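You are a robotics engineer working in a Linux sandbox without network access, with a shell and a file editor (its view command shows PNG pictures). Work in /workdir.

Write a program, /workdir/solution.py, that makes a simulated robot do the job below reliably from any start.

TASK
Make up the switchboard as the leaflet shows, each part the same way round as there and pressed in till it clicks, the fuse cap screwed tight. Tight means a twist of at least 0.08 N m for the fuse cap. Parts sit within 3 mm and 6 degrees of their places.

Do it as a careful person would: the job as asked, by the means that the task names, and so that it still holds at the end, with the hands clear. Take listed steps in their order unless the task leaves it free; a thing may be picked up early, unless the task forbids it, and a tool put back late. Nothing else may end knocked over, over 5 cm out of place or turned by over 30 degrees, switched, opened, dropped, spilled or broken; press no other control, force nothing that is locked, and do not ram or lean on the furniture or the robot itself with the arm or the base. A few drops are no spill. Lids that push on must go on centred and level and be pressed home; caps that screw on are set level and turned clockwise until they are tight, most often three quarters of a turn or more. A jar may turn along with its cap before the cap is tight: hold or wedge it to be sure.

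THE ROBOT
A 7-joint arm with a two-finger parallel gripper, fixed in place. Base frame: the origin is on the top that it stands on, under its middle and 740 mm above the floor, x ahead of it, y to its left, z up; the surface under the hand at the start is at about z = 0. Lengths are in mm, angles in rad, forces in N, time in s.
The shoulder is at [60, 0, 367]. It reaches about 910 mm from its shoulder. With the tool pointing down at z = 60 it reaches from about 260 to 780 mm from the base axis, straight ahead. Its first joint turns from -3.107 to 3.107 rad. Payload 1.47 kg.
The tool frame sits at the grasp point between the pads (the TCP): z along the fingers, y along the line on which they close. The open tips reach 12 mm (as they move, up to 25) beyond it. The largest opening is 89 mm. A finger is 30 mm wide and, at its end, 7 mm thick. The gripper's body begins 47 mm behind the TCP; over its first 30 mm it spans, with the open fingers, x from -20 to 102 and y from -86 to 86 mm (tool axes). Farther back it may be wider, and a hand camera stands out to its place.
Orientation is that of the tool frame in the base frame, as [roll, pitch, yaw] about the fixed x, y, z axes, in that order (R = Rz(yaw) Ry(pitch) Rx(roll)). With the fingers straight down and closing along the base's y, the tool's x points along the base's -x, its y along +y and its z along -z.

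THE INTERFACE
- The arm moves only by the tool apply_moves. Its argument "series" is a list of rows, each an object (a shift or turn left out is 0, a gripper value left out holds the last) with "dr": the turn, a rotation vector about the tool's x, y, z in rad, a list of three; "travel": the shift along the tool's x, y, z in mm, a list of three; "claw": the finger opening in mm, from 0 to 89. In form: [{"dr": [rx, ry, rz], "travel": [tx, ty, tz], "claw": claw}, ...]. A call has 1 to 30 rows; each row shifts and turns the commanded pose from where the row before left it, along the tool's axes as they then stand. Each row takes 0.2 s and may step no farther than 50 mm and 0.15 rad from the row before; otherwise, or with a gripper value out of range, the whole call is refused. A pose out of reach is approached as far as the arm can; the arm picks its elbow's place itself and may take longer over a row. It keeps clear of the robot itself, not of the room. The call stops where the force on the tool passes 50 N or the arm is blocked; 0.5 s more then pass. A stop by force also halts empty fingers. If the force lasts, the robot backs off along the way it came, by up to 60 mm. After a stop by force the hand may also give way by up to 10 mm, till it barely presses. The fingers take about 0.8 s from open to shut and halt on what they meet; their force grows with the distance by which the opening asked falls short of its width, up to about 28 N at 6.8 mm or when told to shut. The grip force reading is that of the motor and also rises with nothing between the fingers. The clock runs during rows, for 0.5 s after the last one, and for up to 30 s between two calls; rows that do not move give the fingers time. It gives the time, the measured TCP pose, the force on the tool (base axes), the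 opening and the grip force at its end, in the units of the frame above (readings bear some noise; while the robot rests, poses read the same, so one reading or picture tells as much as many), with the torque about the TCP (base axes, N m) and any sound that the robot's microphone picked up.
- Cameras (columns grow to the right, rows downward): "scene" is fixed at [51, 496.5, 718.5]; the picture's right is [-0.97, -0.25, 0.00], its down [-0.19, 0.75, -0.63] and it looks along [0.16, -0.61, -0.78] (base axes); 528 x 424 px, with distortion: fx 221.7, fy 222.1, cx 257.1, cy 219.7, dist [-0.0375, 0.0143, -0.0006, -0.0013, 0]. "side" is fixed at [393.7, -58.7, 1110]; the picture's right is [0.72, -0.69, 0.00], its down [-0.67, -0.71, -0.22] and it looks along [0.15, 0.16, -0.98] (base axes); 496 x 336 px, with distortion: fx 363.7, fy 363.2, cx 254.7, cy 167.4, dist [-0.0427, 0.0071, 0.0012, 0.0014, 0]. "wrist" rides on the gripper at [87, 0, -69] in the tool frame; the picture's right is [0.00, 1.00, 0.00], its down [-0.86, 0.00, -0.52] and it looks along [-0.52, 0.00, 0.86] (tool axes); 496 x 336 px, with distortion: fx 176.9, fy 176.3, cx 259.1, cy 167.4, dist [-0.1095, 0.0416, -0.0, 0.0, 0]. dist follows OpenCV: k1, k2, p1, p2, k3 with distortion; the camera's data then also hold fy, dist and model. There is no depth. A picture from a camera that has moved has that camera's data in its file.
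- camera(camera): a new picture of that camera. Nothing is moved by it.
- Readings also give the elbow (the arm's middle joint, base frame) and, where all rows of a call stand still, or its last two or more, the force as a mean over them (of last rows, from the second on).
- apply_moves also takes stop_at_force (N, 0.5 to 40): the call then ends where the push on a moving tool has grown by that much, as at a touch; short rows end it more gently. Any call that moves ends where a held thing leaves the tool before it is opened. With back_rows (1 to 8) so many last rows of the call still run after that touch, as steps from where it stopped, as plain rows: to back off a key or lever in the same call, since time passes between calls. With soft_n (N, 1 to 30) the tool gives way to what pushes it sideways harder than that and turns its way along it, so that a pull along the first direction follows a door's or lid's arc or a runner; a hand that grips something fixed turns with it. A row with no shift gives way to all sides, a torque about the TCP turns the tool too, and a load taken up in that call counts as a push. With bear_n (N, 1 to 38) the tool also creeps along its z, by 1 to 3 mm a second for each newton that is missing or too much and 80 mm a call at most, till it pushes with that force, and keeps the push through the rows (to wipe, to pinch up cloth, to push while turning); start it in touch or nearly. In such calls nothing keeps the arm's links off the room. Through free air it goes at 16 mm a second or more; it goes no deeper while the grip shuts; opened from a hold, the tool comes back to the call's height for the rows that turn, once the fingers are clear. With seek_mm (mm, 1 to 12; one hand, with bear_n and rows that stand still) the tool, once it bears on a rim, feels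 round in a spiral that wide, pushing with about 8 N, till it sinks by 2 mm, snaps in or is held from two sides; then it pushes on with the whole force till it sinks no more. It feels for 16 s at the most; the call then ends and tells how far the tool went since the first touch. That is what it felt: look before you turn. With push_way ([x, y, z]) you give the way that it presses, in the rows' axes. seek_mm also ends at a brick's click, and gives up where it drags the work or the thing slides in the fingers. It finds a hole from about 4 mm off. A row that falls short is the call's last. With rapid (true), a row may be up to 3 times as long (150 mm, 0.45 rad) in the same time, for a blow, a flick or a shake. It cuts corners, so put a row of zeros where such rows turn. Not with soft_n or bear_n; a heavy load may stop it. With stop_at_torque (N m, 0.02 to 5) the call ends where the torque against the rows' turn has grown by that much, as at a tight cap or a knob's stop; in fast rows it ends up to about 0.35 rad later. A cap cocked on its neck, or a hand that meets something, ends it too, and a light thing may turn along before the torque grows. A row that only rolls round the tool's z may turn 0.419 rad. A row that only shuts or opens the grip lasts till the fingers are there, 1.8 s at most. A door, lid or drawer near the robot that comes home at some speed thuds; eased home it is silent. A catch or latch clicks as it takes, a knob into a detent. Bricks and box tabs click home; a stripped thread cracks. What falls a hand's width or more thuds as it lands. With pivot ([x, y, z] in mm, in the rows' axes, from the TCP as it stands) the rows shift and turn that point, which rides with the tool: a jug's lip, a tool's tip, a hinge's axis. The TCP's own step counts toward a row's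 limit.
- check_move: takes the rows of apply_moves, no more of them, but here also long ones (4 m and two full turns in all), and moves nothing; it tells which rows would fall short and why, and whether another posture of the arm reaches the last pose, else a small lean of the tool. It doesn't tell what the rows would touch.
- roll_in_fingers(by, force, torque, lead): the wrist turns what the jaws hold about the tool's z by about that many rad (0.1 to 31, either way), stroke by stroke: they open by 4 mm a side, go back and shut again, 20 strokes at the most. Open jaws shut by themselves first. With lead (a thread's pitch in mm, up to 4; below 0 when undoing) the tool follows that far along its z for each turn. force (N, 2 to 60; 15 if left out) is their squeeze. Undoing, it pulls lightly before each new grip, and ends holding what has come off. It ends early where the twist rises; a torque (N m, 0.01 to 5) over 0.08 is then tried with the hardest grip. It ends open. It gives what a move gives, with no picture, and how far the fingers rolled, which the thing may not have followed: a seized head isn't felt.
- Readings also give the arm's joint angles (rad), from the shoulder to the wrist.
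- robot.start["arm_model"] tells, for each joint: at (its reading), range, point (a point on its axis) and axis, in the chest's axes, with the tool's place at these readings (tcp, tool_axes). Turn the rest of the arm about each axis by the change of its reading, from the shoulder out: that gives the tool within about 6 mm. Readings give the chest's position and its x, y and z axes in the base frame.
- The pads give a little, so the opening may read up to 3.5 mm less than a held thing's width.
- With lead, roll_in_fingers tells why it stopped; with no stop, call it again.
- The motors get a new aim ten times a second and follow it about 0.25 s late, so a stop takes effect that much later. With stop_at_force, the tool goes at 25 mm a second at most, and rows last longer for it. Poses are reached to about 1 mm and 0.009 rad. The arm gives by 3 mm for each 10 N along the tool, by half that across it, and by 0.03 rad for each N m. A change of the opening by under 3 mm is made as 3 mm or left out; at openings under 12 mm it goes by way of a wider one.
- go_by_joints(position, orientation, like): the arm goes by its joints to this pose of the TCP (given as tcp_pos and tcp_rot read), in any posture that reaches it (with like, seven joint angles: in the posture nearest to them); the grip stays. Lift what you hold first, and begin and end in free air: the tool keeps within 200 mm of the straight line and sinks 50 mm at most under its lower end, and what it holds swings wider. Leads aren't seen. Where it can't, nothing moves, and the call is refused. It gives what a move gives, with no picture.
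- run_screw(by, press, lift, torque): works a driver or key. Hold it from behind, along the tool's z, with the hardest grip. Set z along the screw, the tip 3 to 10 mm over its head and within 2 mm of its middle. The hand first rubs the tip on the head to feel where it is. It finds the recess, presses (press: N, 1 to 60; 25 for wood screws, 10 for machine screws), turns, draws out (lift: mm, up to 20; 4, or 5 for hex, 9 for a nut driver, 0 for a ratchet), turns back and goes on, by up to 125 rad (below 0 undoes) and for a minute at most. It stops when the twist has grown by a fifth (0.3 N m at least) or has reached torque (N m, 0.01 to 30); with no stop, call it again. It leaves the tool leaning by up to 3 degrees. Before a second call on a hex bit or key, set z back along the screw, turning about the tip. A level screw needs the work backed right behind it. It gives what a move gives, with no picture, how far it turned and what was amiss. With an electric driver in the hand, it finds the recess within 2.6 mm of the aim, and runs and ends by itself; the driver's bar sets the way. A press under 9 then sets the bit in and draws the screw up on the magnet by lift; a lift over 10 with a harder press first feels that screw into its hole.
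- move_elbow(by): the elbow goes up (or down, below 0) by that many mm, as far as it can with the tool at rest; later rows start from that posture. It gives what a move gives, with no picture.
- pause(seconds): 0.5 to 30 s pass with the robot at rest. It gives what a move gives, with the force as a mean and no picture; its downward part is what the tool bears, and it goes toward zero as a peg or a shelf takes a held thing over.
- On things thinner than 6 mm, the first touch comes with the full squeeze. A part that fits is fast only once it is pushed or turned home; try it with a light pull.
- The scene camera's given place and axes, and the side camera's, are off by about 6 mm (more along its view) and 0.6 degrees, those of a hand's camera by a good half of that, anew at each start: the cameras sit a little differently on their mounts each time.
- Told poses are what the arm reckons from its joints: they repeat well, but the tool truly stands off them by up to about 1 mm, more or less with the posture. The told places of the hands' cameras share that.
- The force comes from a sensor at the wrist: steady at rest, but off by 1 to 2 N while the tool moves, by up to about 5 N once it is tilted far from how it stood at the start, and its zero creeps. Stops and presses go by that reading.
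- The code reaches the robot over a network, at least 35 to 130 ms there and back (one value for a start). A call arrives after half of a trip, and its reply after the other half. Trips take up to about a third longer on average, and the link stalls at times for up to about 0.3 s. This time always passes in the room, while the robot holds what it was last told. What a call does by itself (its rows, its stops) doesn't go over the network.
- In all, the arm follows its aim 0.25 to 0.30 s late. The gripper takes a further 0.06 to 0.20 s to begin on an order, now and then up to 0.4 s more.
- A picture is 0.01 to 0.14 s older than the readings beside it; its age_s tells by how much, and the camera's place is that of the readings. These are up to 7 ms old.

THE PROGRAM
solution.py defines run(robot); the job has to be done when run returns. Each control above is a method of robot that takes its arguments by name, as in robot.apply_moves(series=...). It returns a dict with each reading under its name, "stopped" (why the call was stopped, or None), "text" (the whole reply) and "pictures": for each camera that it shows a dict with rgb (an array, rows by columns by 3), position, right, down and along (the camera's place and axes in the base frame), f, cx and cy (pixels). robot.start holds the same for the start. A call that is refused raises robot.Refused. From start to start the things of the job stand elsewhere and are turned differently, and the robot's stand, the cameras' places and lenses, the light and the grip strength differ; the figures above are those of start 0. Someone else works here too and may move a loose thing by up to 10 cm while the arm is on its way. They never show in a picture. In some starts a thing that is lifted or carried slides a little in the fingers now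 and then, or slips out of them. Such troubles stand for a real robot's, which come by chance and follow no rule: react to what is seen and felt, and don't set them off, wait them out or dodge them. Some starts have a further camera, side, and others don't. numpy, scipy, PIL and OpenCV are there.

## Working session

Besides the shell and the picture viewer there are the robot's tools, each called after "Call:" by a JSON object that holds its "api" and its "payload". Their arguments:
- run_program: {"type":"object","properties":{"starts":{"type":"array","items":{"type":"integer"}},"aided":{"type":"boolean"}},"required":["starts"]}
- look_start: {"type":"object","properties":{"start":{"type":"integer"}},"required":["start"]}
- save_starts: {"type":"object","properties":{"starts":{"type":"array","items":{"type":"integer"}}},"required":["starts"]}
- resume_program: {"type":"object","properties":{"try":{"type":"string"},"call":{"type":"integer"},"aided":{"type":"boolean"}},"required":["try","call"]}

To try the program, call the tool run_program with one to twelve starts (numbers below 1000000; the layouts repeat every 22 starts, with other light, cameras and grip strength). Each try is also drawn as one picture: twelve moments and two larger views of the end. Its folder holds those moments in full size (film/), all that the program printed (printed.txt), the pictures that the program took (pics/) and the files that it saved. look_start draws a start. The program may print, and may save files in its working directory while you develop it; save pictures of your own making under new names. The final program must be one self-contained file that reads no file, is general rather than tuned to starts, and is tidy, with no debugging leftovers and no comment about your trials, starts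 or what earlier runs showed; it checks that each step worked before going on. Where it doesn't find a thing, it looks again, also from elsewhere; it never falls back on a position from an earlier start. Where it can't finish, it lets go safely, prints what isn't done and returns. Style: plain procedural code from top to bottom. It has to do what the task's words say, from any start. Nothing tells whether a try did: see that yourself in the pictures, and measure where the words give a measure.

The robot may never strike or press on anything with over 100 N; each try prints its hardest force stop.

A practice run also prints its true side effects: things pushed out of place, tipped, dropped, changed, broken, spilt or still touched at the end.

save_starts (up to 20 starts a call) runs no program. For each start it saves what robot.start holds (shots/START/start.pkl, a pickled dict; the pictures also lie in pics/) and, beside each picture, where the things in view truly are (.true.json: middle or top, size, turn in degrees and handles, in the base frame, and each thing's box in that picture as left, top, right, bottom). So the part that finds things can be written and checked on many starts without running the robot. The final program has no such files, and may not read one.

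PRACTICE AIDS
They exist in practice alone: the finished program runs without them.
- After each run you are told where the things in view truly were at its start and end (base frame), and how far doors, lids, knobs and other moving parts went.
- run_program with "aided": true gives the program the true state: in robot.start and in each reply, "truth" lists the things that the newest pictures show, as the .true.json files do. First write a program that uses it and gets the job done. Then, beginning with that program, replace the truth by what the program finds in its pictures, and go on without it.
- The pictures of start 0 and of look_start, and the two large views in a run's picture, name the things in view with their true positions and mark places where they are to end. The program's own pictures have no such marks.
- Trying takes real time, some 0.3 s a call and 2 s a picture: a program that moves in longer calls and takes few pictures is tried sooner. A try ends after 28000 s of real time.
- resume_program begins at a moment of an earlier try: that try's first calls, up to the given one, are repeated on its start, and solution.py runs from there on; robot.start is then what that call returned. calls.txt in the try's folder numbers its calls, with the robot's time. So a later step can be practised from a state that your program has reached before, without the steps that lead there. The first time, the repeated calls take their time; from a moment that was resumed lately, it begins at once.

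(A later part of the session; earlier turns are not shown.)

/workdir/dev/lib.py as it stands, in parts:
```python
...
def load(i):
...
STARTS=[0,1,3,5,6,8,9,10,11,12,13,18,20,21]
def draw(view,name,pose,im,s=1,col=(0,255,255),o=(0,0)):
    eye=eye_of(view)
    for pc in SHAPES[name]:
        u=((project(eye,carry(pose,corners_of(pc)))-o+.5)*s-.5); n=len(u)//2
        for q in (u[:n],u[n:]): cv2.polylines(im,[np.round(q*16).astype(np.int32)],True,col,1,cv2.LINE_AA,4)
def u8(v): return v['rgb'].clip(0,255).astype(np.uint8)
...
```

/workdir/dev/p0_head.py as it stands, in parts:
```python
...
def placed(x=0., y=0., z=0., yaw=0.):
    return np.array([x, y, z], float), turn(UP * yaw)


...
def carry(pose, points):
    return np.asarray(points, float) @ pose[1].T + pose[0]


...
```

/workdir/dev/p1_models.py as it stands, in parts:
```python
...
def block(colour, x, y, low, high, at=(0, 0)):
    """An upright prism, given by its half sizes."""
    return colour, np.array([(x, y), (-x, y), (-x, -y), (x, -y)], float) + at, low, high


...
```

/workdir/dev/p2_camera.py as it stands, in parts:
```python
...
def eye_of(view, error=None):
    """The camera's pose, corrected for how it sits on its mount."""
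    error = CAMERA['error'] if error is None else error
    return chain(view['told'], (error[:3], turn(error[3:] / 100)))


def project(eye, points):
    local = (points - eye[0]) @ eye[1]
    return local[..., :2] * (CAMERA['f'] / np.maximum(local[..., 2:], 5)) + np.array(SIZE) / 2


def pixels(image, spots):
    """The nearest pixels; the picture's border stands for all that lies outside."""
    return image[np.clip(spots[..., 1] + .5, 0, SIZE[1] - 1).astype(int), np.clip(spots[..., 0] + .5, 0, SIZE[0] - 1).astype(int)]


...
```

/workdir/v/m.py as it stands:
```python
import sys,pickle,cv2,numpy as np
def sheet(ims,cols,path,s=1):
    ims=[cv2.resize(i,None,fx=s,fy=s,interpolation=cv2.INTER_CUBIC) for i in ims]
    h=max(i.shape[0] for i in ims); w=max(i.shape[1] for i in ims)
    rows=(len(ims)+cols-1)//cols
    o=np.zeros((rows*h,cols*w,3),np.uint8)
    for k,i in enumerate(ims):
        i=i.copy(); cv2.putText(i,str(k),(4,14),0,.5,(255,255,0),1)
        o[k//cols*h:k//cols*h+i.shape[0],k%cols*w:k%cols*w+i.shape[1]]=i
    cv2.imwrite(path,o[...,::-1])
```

View /workdir/v/a.png

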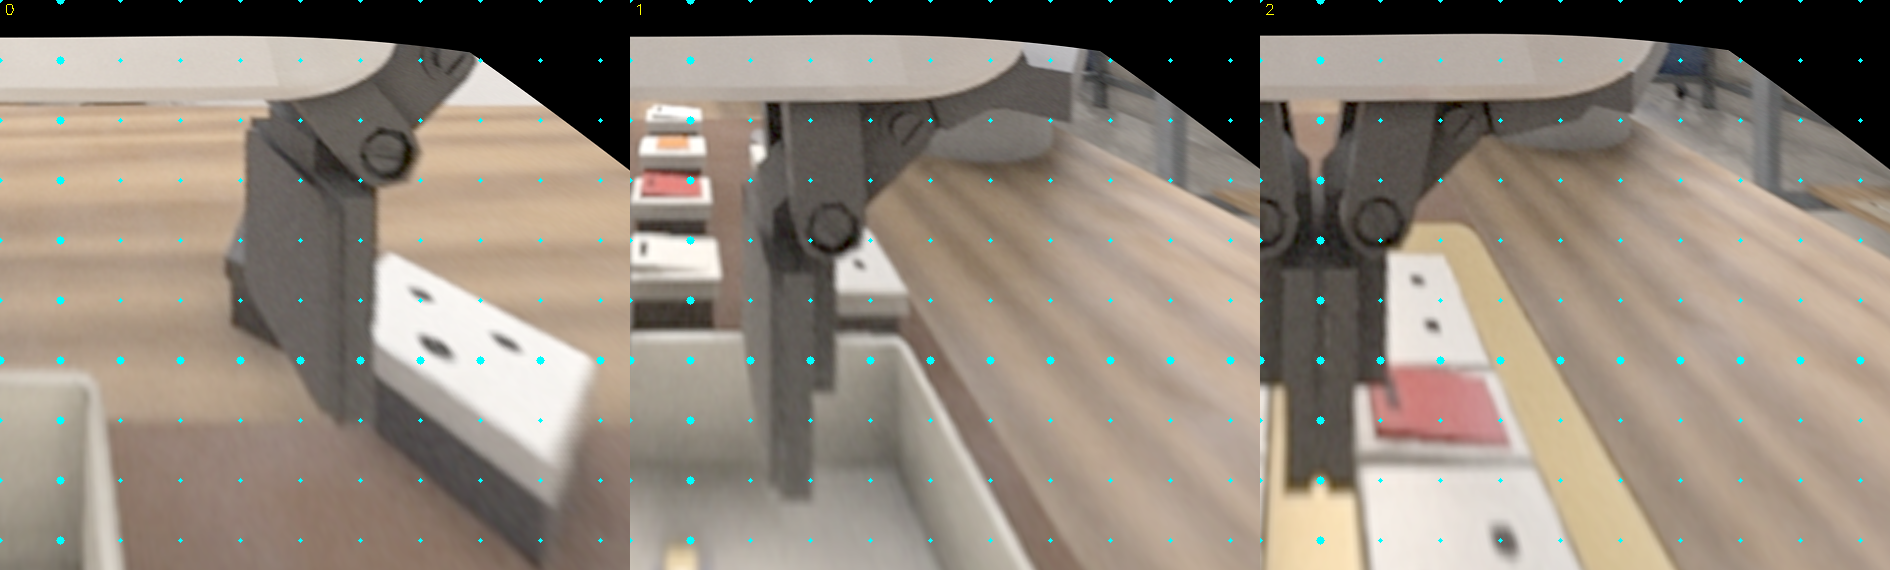

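```bash
cd /workdir && cat > dev/t4.py <<'E'
exec(open('/workdir/dev/lib.py').read())
cal=pickle.load(open('dev/cal.pkl','rb')); ims=[]
STAND=[block('black',138,172,78,100,(3,37))]; SHAPES['stand']=STAND
for i,k in((3,6),(3,7),(9,6),(10,7),(12,9),(12,10),(11,12),(11,13),(3,12),(5,12),(13,12),(20,12)):
    D=load(i); CAMERA['error'],ps=cal[i]; v=D['views'][k]; im=(255*(u8(v)/255)**.75).astype(np.uint8); draw(v,'stand',placed(),im); ims.append(im[:300,30:510])
sheet(ims,4,'v/a.png',1)
for i in STARTS:
    D=load(i); CAMERA['error'],ps=cal[i]
    P=carry(ps[0],[(x,y,15) for x in range(-70,71,10) for y in(-30,-22,22,30)])
    ref=np.mean([np.median(pixels(v['rgb'],project(eye_of(v),P)),0) for v in D['views'][1:4]],0)
    b=np.median(D['pics'][0]['pic']['rgb'][305:330,200:320].reshape(-1,3),0); print(i,b,(b/ref*[200,193,173]).round(),D['start']['chest position'],D['start']['tcp_pos'],end='\n')
E
python dev/t4.py
```

```text
0 [106. 102.  98.] [139. 132. 121.] [0.1, -0.0, 366.9] [461.0, 42.4, 325.9]
1 [141. 135. 125.] [140. 135. 125.] [0.0, 0.1, 366.9] [459.5, -57.2, 314.8]
3 [149. 139. 126.] [159. 155. 147.] [0.1, -0.2, 367.2] [374.0, -230.1, 262.7]
5 [148. 139. 126.] [142. 137. 127.] [-0.2, -0.0, 367.1] [518.3, 44.6, 334.5]
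6 [128. 123. 117.] [140. 135. 125.] [-0.2, -0.0, 367.0] [462.6, -8.3, 284.5]
8 [132. 118. 104.] [132. 125. 115.] [-0.1, -0.0, 366.9] [248.9, 357.8, 361.7]
9 [141. 133. 123.] [138. 133. 124.] [0.1, 0.0, 367.1] [367.3, 135.2, 317.6]
10 [138. 130. 120.] [139. 136. 127.] [0.0, 0.1, 366.8] [367.0, 136.7, 286.4]
11 [156. 147. 132.] [154. 148. 137.] [0.1, -0.2, 367.0] [205.6, -366.1, 255.8]
12 [134. 118. 101.] [126. 121. 111.] [0.1, 0.1, 367.0] [459.8, -54.9, 337.1]
13 [153. 141. 129.] [128. 120. 109.] [-0.0, 0.1, 367.0] [317.7, -245.8, 330.2]
18 [112. 105. 102.] [130. 125. 116.] [0.1, 0.2, 367.1] [485.5, -168.0, 261.3]
20 [148. 144. 142.] [140. 137. 128.] [0.0, 0.0, 367.0] [473.2, 16.5, 327.7]
21 [126. 117. 110.] [121. 117. 108.] [-0.1, 0.1, 366.9] [457.9, 68.0, 264.1]
```

View /workdir/v/a.png

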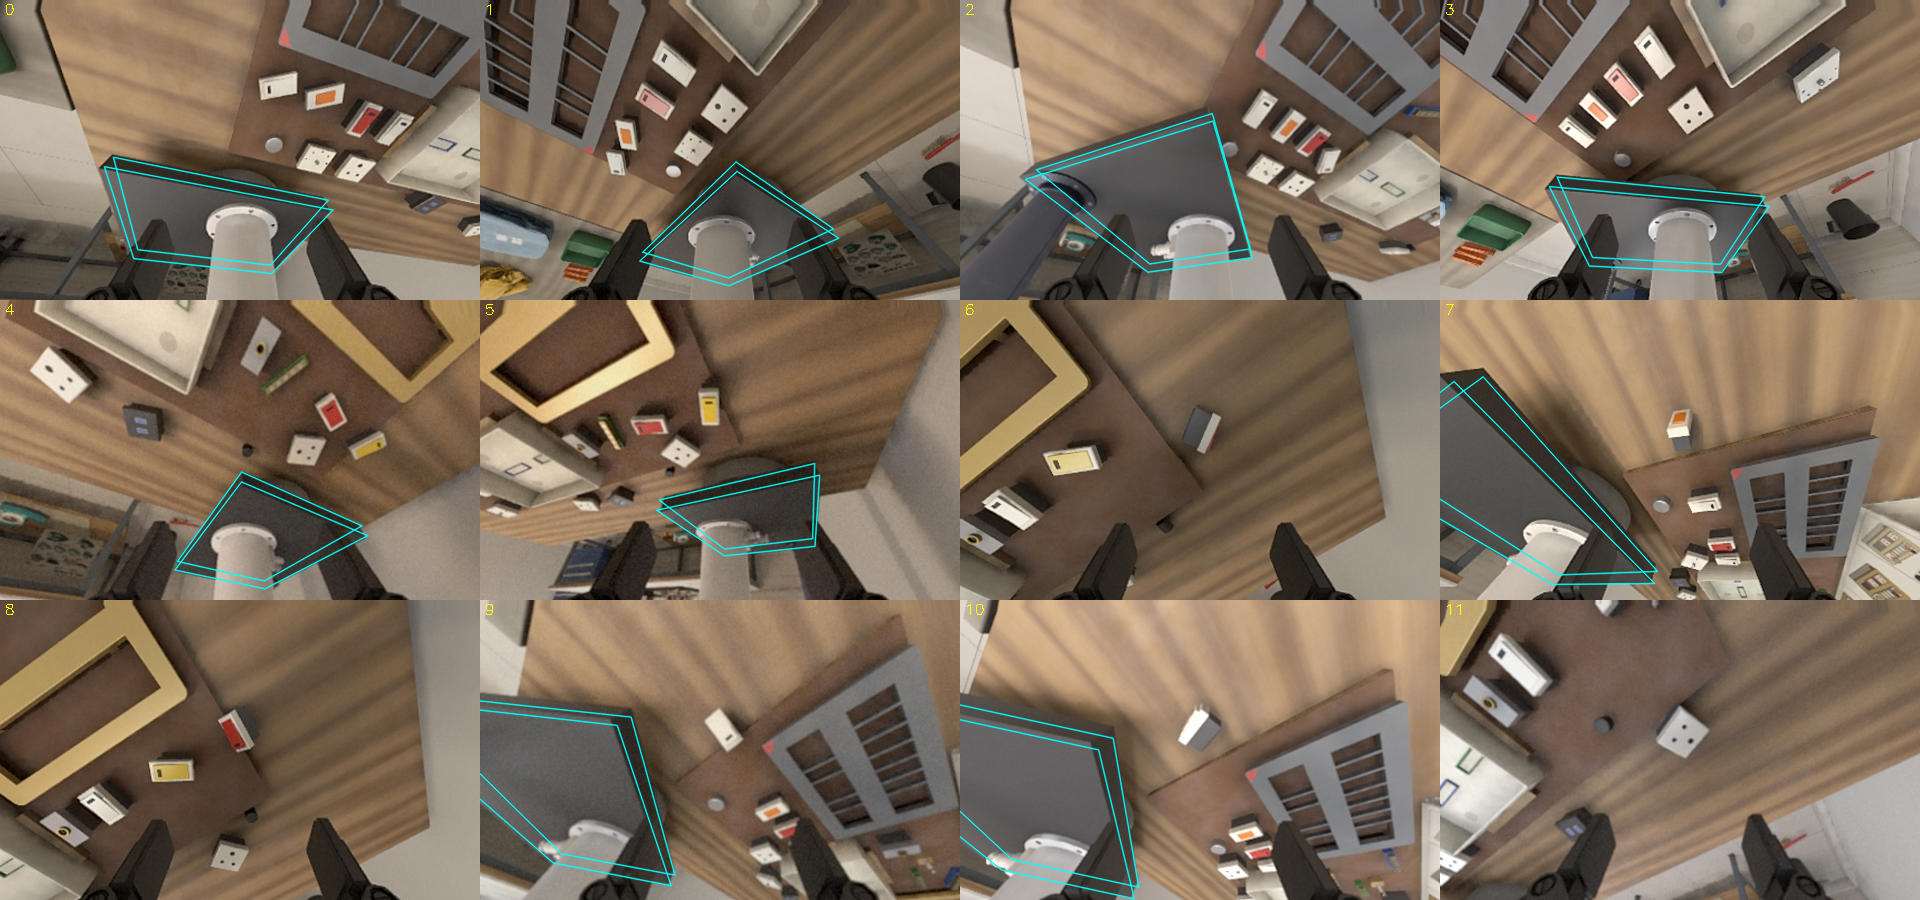

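```bash
cd /workdir && cat > dev/t5.py <<'E'
exec(open('/workdir/dev/lib.py').read())
cal=pickle.load(open('dev/cal.pkl','rb')); ims=[]
for i,z in ((21,12),(10,24)):
    D=load(i); CAMERA['error'],ps=cal[i]; s=2
    X,Y=np.meshgrid(np.arange(-460,460,1/s),np.arange(260,-160,-1/s)); P=carry(ps[0],np.stack([X,Y,0*X+z],-1)); acc=0;W=0
    for v in D['views'][1:]:
        e=eye_of(v); u=project(e,P); d=e[0]-P; w=pixels(v['free'],u)*(d[...,2]/np.linalg.norm(d,axis=2))**80+1e-30
        acc=acc+cv2.remap(v['rgb'],u.astype(np.float32),None,cv2.INTER_CUBIC)*w[...,None]; W=W+w
    im=(255*((acc/W[...,None]).clip(0,255)/255)**.75).astype(np.uint8)
    for x in range(-450,460,50):
        for y in range(-150,260,50): cv2.circle(im,((x+460)*s,(260-y)*s),2,(0,255,255),-1)
    ims.append(im)
sheet(ims,1,'v/a.png',1)
E
python dev/t5.py
```

```text
(no output)
```

View /workdir/v/a.png

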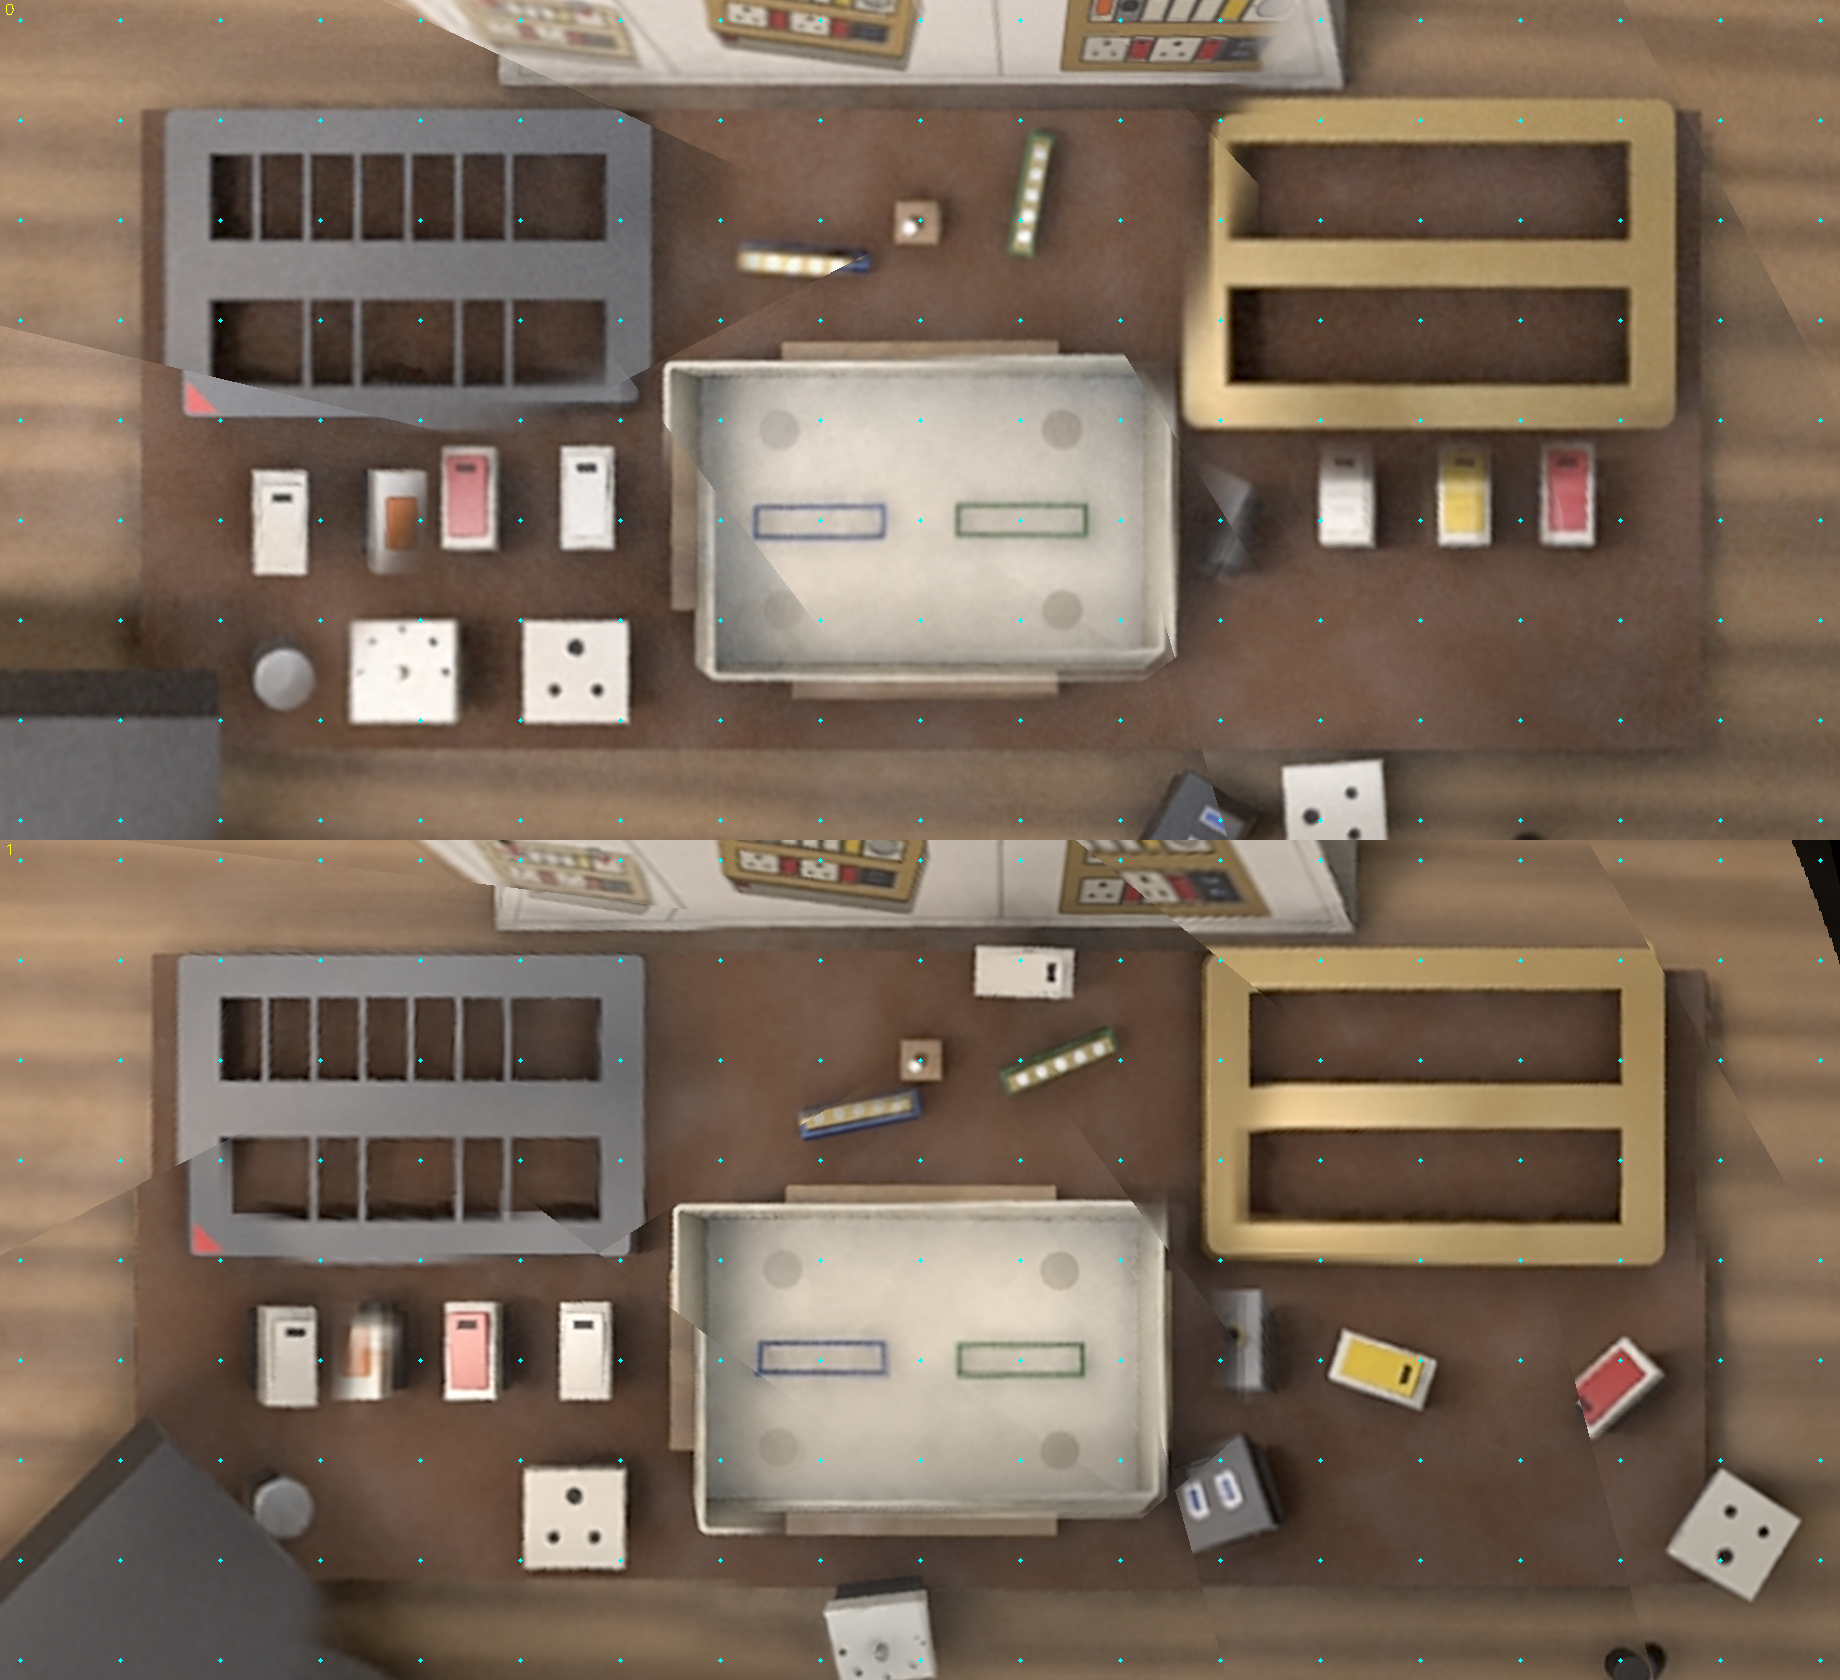

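```bash
cd /workdir; ls; ls dev runs; wc -l dev/*.py; cat dev/p0_head.py dev/p1_models.py
```

```text
base.py
dev
exp.py
meas.py
pics
runs
shots
solution.py
start0
tl.py
up.py
v
dev:
cal.pkl
col.pkl
faces.py
fing.py
gather.py
lib.py
p0_head.py
p1_models.py
p2_camera.py
t1.py
t2.py
t3.py
t4.py
t5.py

runs:
002_start1
004_start14
005_start14
006_start14
007_start14
008_start14
009_start14
010_start14
011_start14
012_start14
013_start14
014_start14
015_start0
015_start11
015_start12
015_start13
015_start3
015_start9
016_start1
016_start10
016_start18
016_start20
016_start21
016_start5
016_start6
016_start8
   14 dev/faces.py
   16 dev/fing.py
   71 dev/gather.py
   26 dev/lib.py
   63 dev/p0_head.py
  118 dev/p1_models.py
  105 dev/p2_camera.py
   11 dev/t1.py
   13 dev/t2.py
   43 dev/t3.py
   11 dev/t4.py
   13 dev/t5.py
  504 total
"""Makes up the switchboard with the wrist camera, the force sensor and the microphone.

The parts are found by fitting solid models to the pictures, gripped where the hand has room,
stood upright where need be, and pressed into their places in the leaflet's order.
Lengths are in mm, angles in rad and forces in N. A pose is a pair (position, rotation matrix).
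"""
import itertools

import cv2
import numpy as np
from scipy import ndimage
from scipy.spatial.transform import Rotation

UP = np.array([0., 0., 1.])
RANDOM = np.random.default_rng(1)


# ---------------------------------------------------------------- poses

def turn(vector):
    return cv2.Rodrigues(np.asarray(vector, float))[0]


def turn_of(matrix):
    return Rotation.from_matrix(matrix).as_rotvec()


def placed(x=0., y=0., z=0., yaw=0.):
    return np.array([x, y, z], float), turn(UP * yaw)


def down(yaw):
    """The tool pointing down, its camera on the side of the given direction."""
    return turn(UP * yaw) @ np.diag([1., -1., -1.])


def chain(outer, inner):
    return outer[0] + outer[1] @ inner[0], outer[1] @ inner[1]


def inverse(pose):
    return -pose[1].T @ pose[0], pose[1].T


def carry(pose, points):
    return np.asarray(points, float) @ pose[1].T + pose[0]


def shifted(pose, shift):
    return pose[0] + shift, pose[1]


def yaw_of(pose):
    return np.arctan2(pose[1][1, 0], pose[1][0, 0])


def tilt_of(pose):
    return np.arccos(np.clip(pose[1][2, 2], -1, 1))


def apart(a, b):
    return np.linalg.norm(a[0] - b[0]), np.linalg.norm(turn_of(a[1] @ b[1].T))


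# ---------------------------------------------------------------- what the things look like

def block(colour, x, y, low, high, at=(0, 0)):
    """An upright prism, given by its half sizes."""
    return colour, np.array([(x, y), (-x, y), (-x, -y), (x, -y)], float) + at, low, high


def disc(colour, radius, low, high, at=(0, 0)):
    angles = np.linspace(0, 2 * np.pi, 20 if radius > 5 else 8, endpoint=False)
    return colour, radius * np.c_[np.cos(angles), np.sin(angles)] + at, low, high


def module(colour, half, *marks):
    return [block(colour, half, 22.5, 22, 31), block('black', half - 1.5, 20, 0, 22), *marks]


def switch(colour):
    return module('white', 11.5, block(colour, 8.8, 17.6, 31, 34.8), block('mark', 4.5, 2, 34.8, 35.1, (0, 12)))


def bar(colour):
    return [block(colour, 30, 6, 0, 11), block('brass', 27, 4, 11, 17),
            *[disc('steel', 2.6, 17, 18, (x, 0)) for x in (-21, -10.5, 0, 10.5, 21)]]


def frame(colour, x, y, height, far, near, window):
    """A flat frame with a middle rib and two rows of windows, each row given by its crossbars."""
    rails = [block(colour, x, 34 - window, 0, height)]
    for side, bars in ((1, far), (-1, near)):
        rails.append(block(colour, x, (y - 34 - window) / 2, 0, height, (0, side * (y + 34 + window) / 2)))
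        rails += [block(colour, (b - a) / 2, window, 0, height, ((a + b) / 2, side * 34)) for a, b in bars]
    return rails


def crossbars(*places):
    return [(-113, -92.5), (92.5, 113), *[(x - 1.5, x + 1.5) for x in places]]


SHAPES = {
    'neutral bar': bar('blue'),
    'earth bar': bar('green'),
    'lamp': module('white', 11.5, block('orange', 6.8, 11.8, 31, 34)),
    'fuse holder': module('grey', 11.5, disc('brass', 5.8, 31, 36), disc('mark', 3.5, 36, 36.1)),
    'light switch': switch('white'),
    'bell push': switch('yellow'),
    'power switch': switch('red'),
    'fan regulator': module('white', 23.25, disc('steel', 3, 31, 40), *[
        disc('mark', 2 - k / 5, 31, 31.2, 19.2 * np.array([np.cos(k * np.pi / 4), np.sin(k * np.pi / 4)]))
        for k in range(5)]),
    'socket': module('white', 23.25, disc('mark', 4, 31, 31.2, (0, 11)),
                     *[disc('mark', 3, 31, 31.2, (x, -8.3)) for x in (-9.5, 9.5)]),
    'charger': module('slate', 23.25, *[piece for y in (-8, 8) for piece in (
        block('steel', 7.5, 3.7, 31, 31.5, (0, y)), block('port', 6, 2.2, 31.5, 31.7, (0, y)))]),
    'knob': [disc('steel', 14.8, 0, 14)],
    'fuse cap': [disc('black', 9.4, 0, 18)],
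    'fuse': [disc('glass', 2.9, 7, 25), disc('steel', 3.2, 0, 7), disc('steel', 3.2, 25, 32)],
    'grid': frame('grey', 113, 75, 13, crossbars(-70.5, -47, -23.5, 0, 23.5, 47), crossbars(-47, -23.5, 23.5, 47), 20.8),
    'face plate': frame('gold', 115, 77, 8, *[[(-115, -94.5), (94.5, 115)]] * 2, 23.25),
    'box': [block('cream', 110, 72, 12, 15), *[block('cream', 113, 1.5, 12, 57, (0, y)) for y in (-73.5, 73.5)],
            *[block('cream', 1.5, 72, 12, 57, (x, 0)) for x in (-111.5, 111.5)]],
}
MODELS = {}


def corners_of(piece):
    _, outline, low, high = piece
    return np.vstack([np.c_[outline, np.full(len(outline), z)] for z in (low, high)])


def outward(outline):
    along = np.roll(outline, -1, 0) - outline
    return np.c_[along[:, 1], -along[:, 0]] / np.linalg.norm(along, axis=1)[:, None]


def depth_in(piece, points):
    """How deep points lie in a prism; below 0 outside."""
    _, outline, low, high = piece
    normals = outward(outline)
    sides = ((outline * normals).sum(1) - points[:, :2] @ normals.T).min(1)
    return np.minimum(sides, np.minimum(points[:, 2] - low, high - points[:, 2]))


def spread(length, gap):
    count = max(1, int(np.ceil(length / gap)))
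    return (np.arange(count) + .5) / count


def surface(name, gap):
    """Points about gap apart on a shape's open surface: rows of position, normal, area, colour."""
    if (name, gap) not in MODELS:
        rows = []
        for piece in SHAPES[name]:
            colour, outline, low, high = piece
            code, least, size = list(COLOURS).index(colour), outline.min(0), np.ptp(outline, axis=0)
            flat = np.array([[*(least + size * (u, v)), low] for u in spread(size[0], gap) for v in spread(size[1], gap)])
            area = size.prod() / len(flat)
            for x, y, _ in flat[depth_in(piece, flat) >= 0]:
                rows += [(x, y, high, 0, 0, 1, area, code), (x, y, low, 0, 0, -1, area, code)]
            if high - low > 1:
                for a, b, normal in zip(outline, np.roll(outline, -1, 0), outward(outline)):
                    length = np.linalg.norm(b - a)
                    spots = list(itertools.product(spread(length, gap), spread(high - low, gap)))
                    rows += [(*(a + (b - a) * u), low + (high - low) * v, *normal, 0, length * (high - low) / len(spots), code)
                             for u, v in spots]
        rows = np.array(rows)
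        covered = np.any([depth_in(piece, rows[:, :3] + .05 * rows[:, 3:6]) > 0 for piece in SHAPES[name]], axis=0)
        MODELS[name, gap] = rows[~covered].astype(np.float32)
    return MODELS[name, gap]


def rim(x, y, z, gap, at=(0, 0), sign=1):
    """Points along the outline of a level rectangle: rows of position and the way out of the solid."""
    _, outline, _, _ = block('', x, y, z, z, at)
    return np.array([(*(a + (b - a) * u), z, *(sign * normal), 0)
                     for a, b, normal in zip(outline, np.roll(outline, -1, 0), outward(outline))
                     for u in .1 + .8 * spread(np.linalg.norm(b - a), gap)])
```

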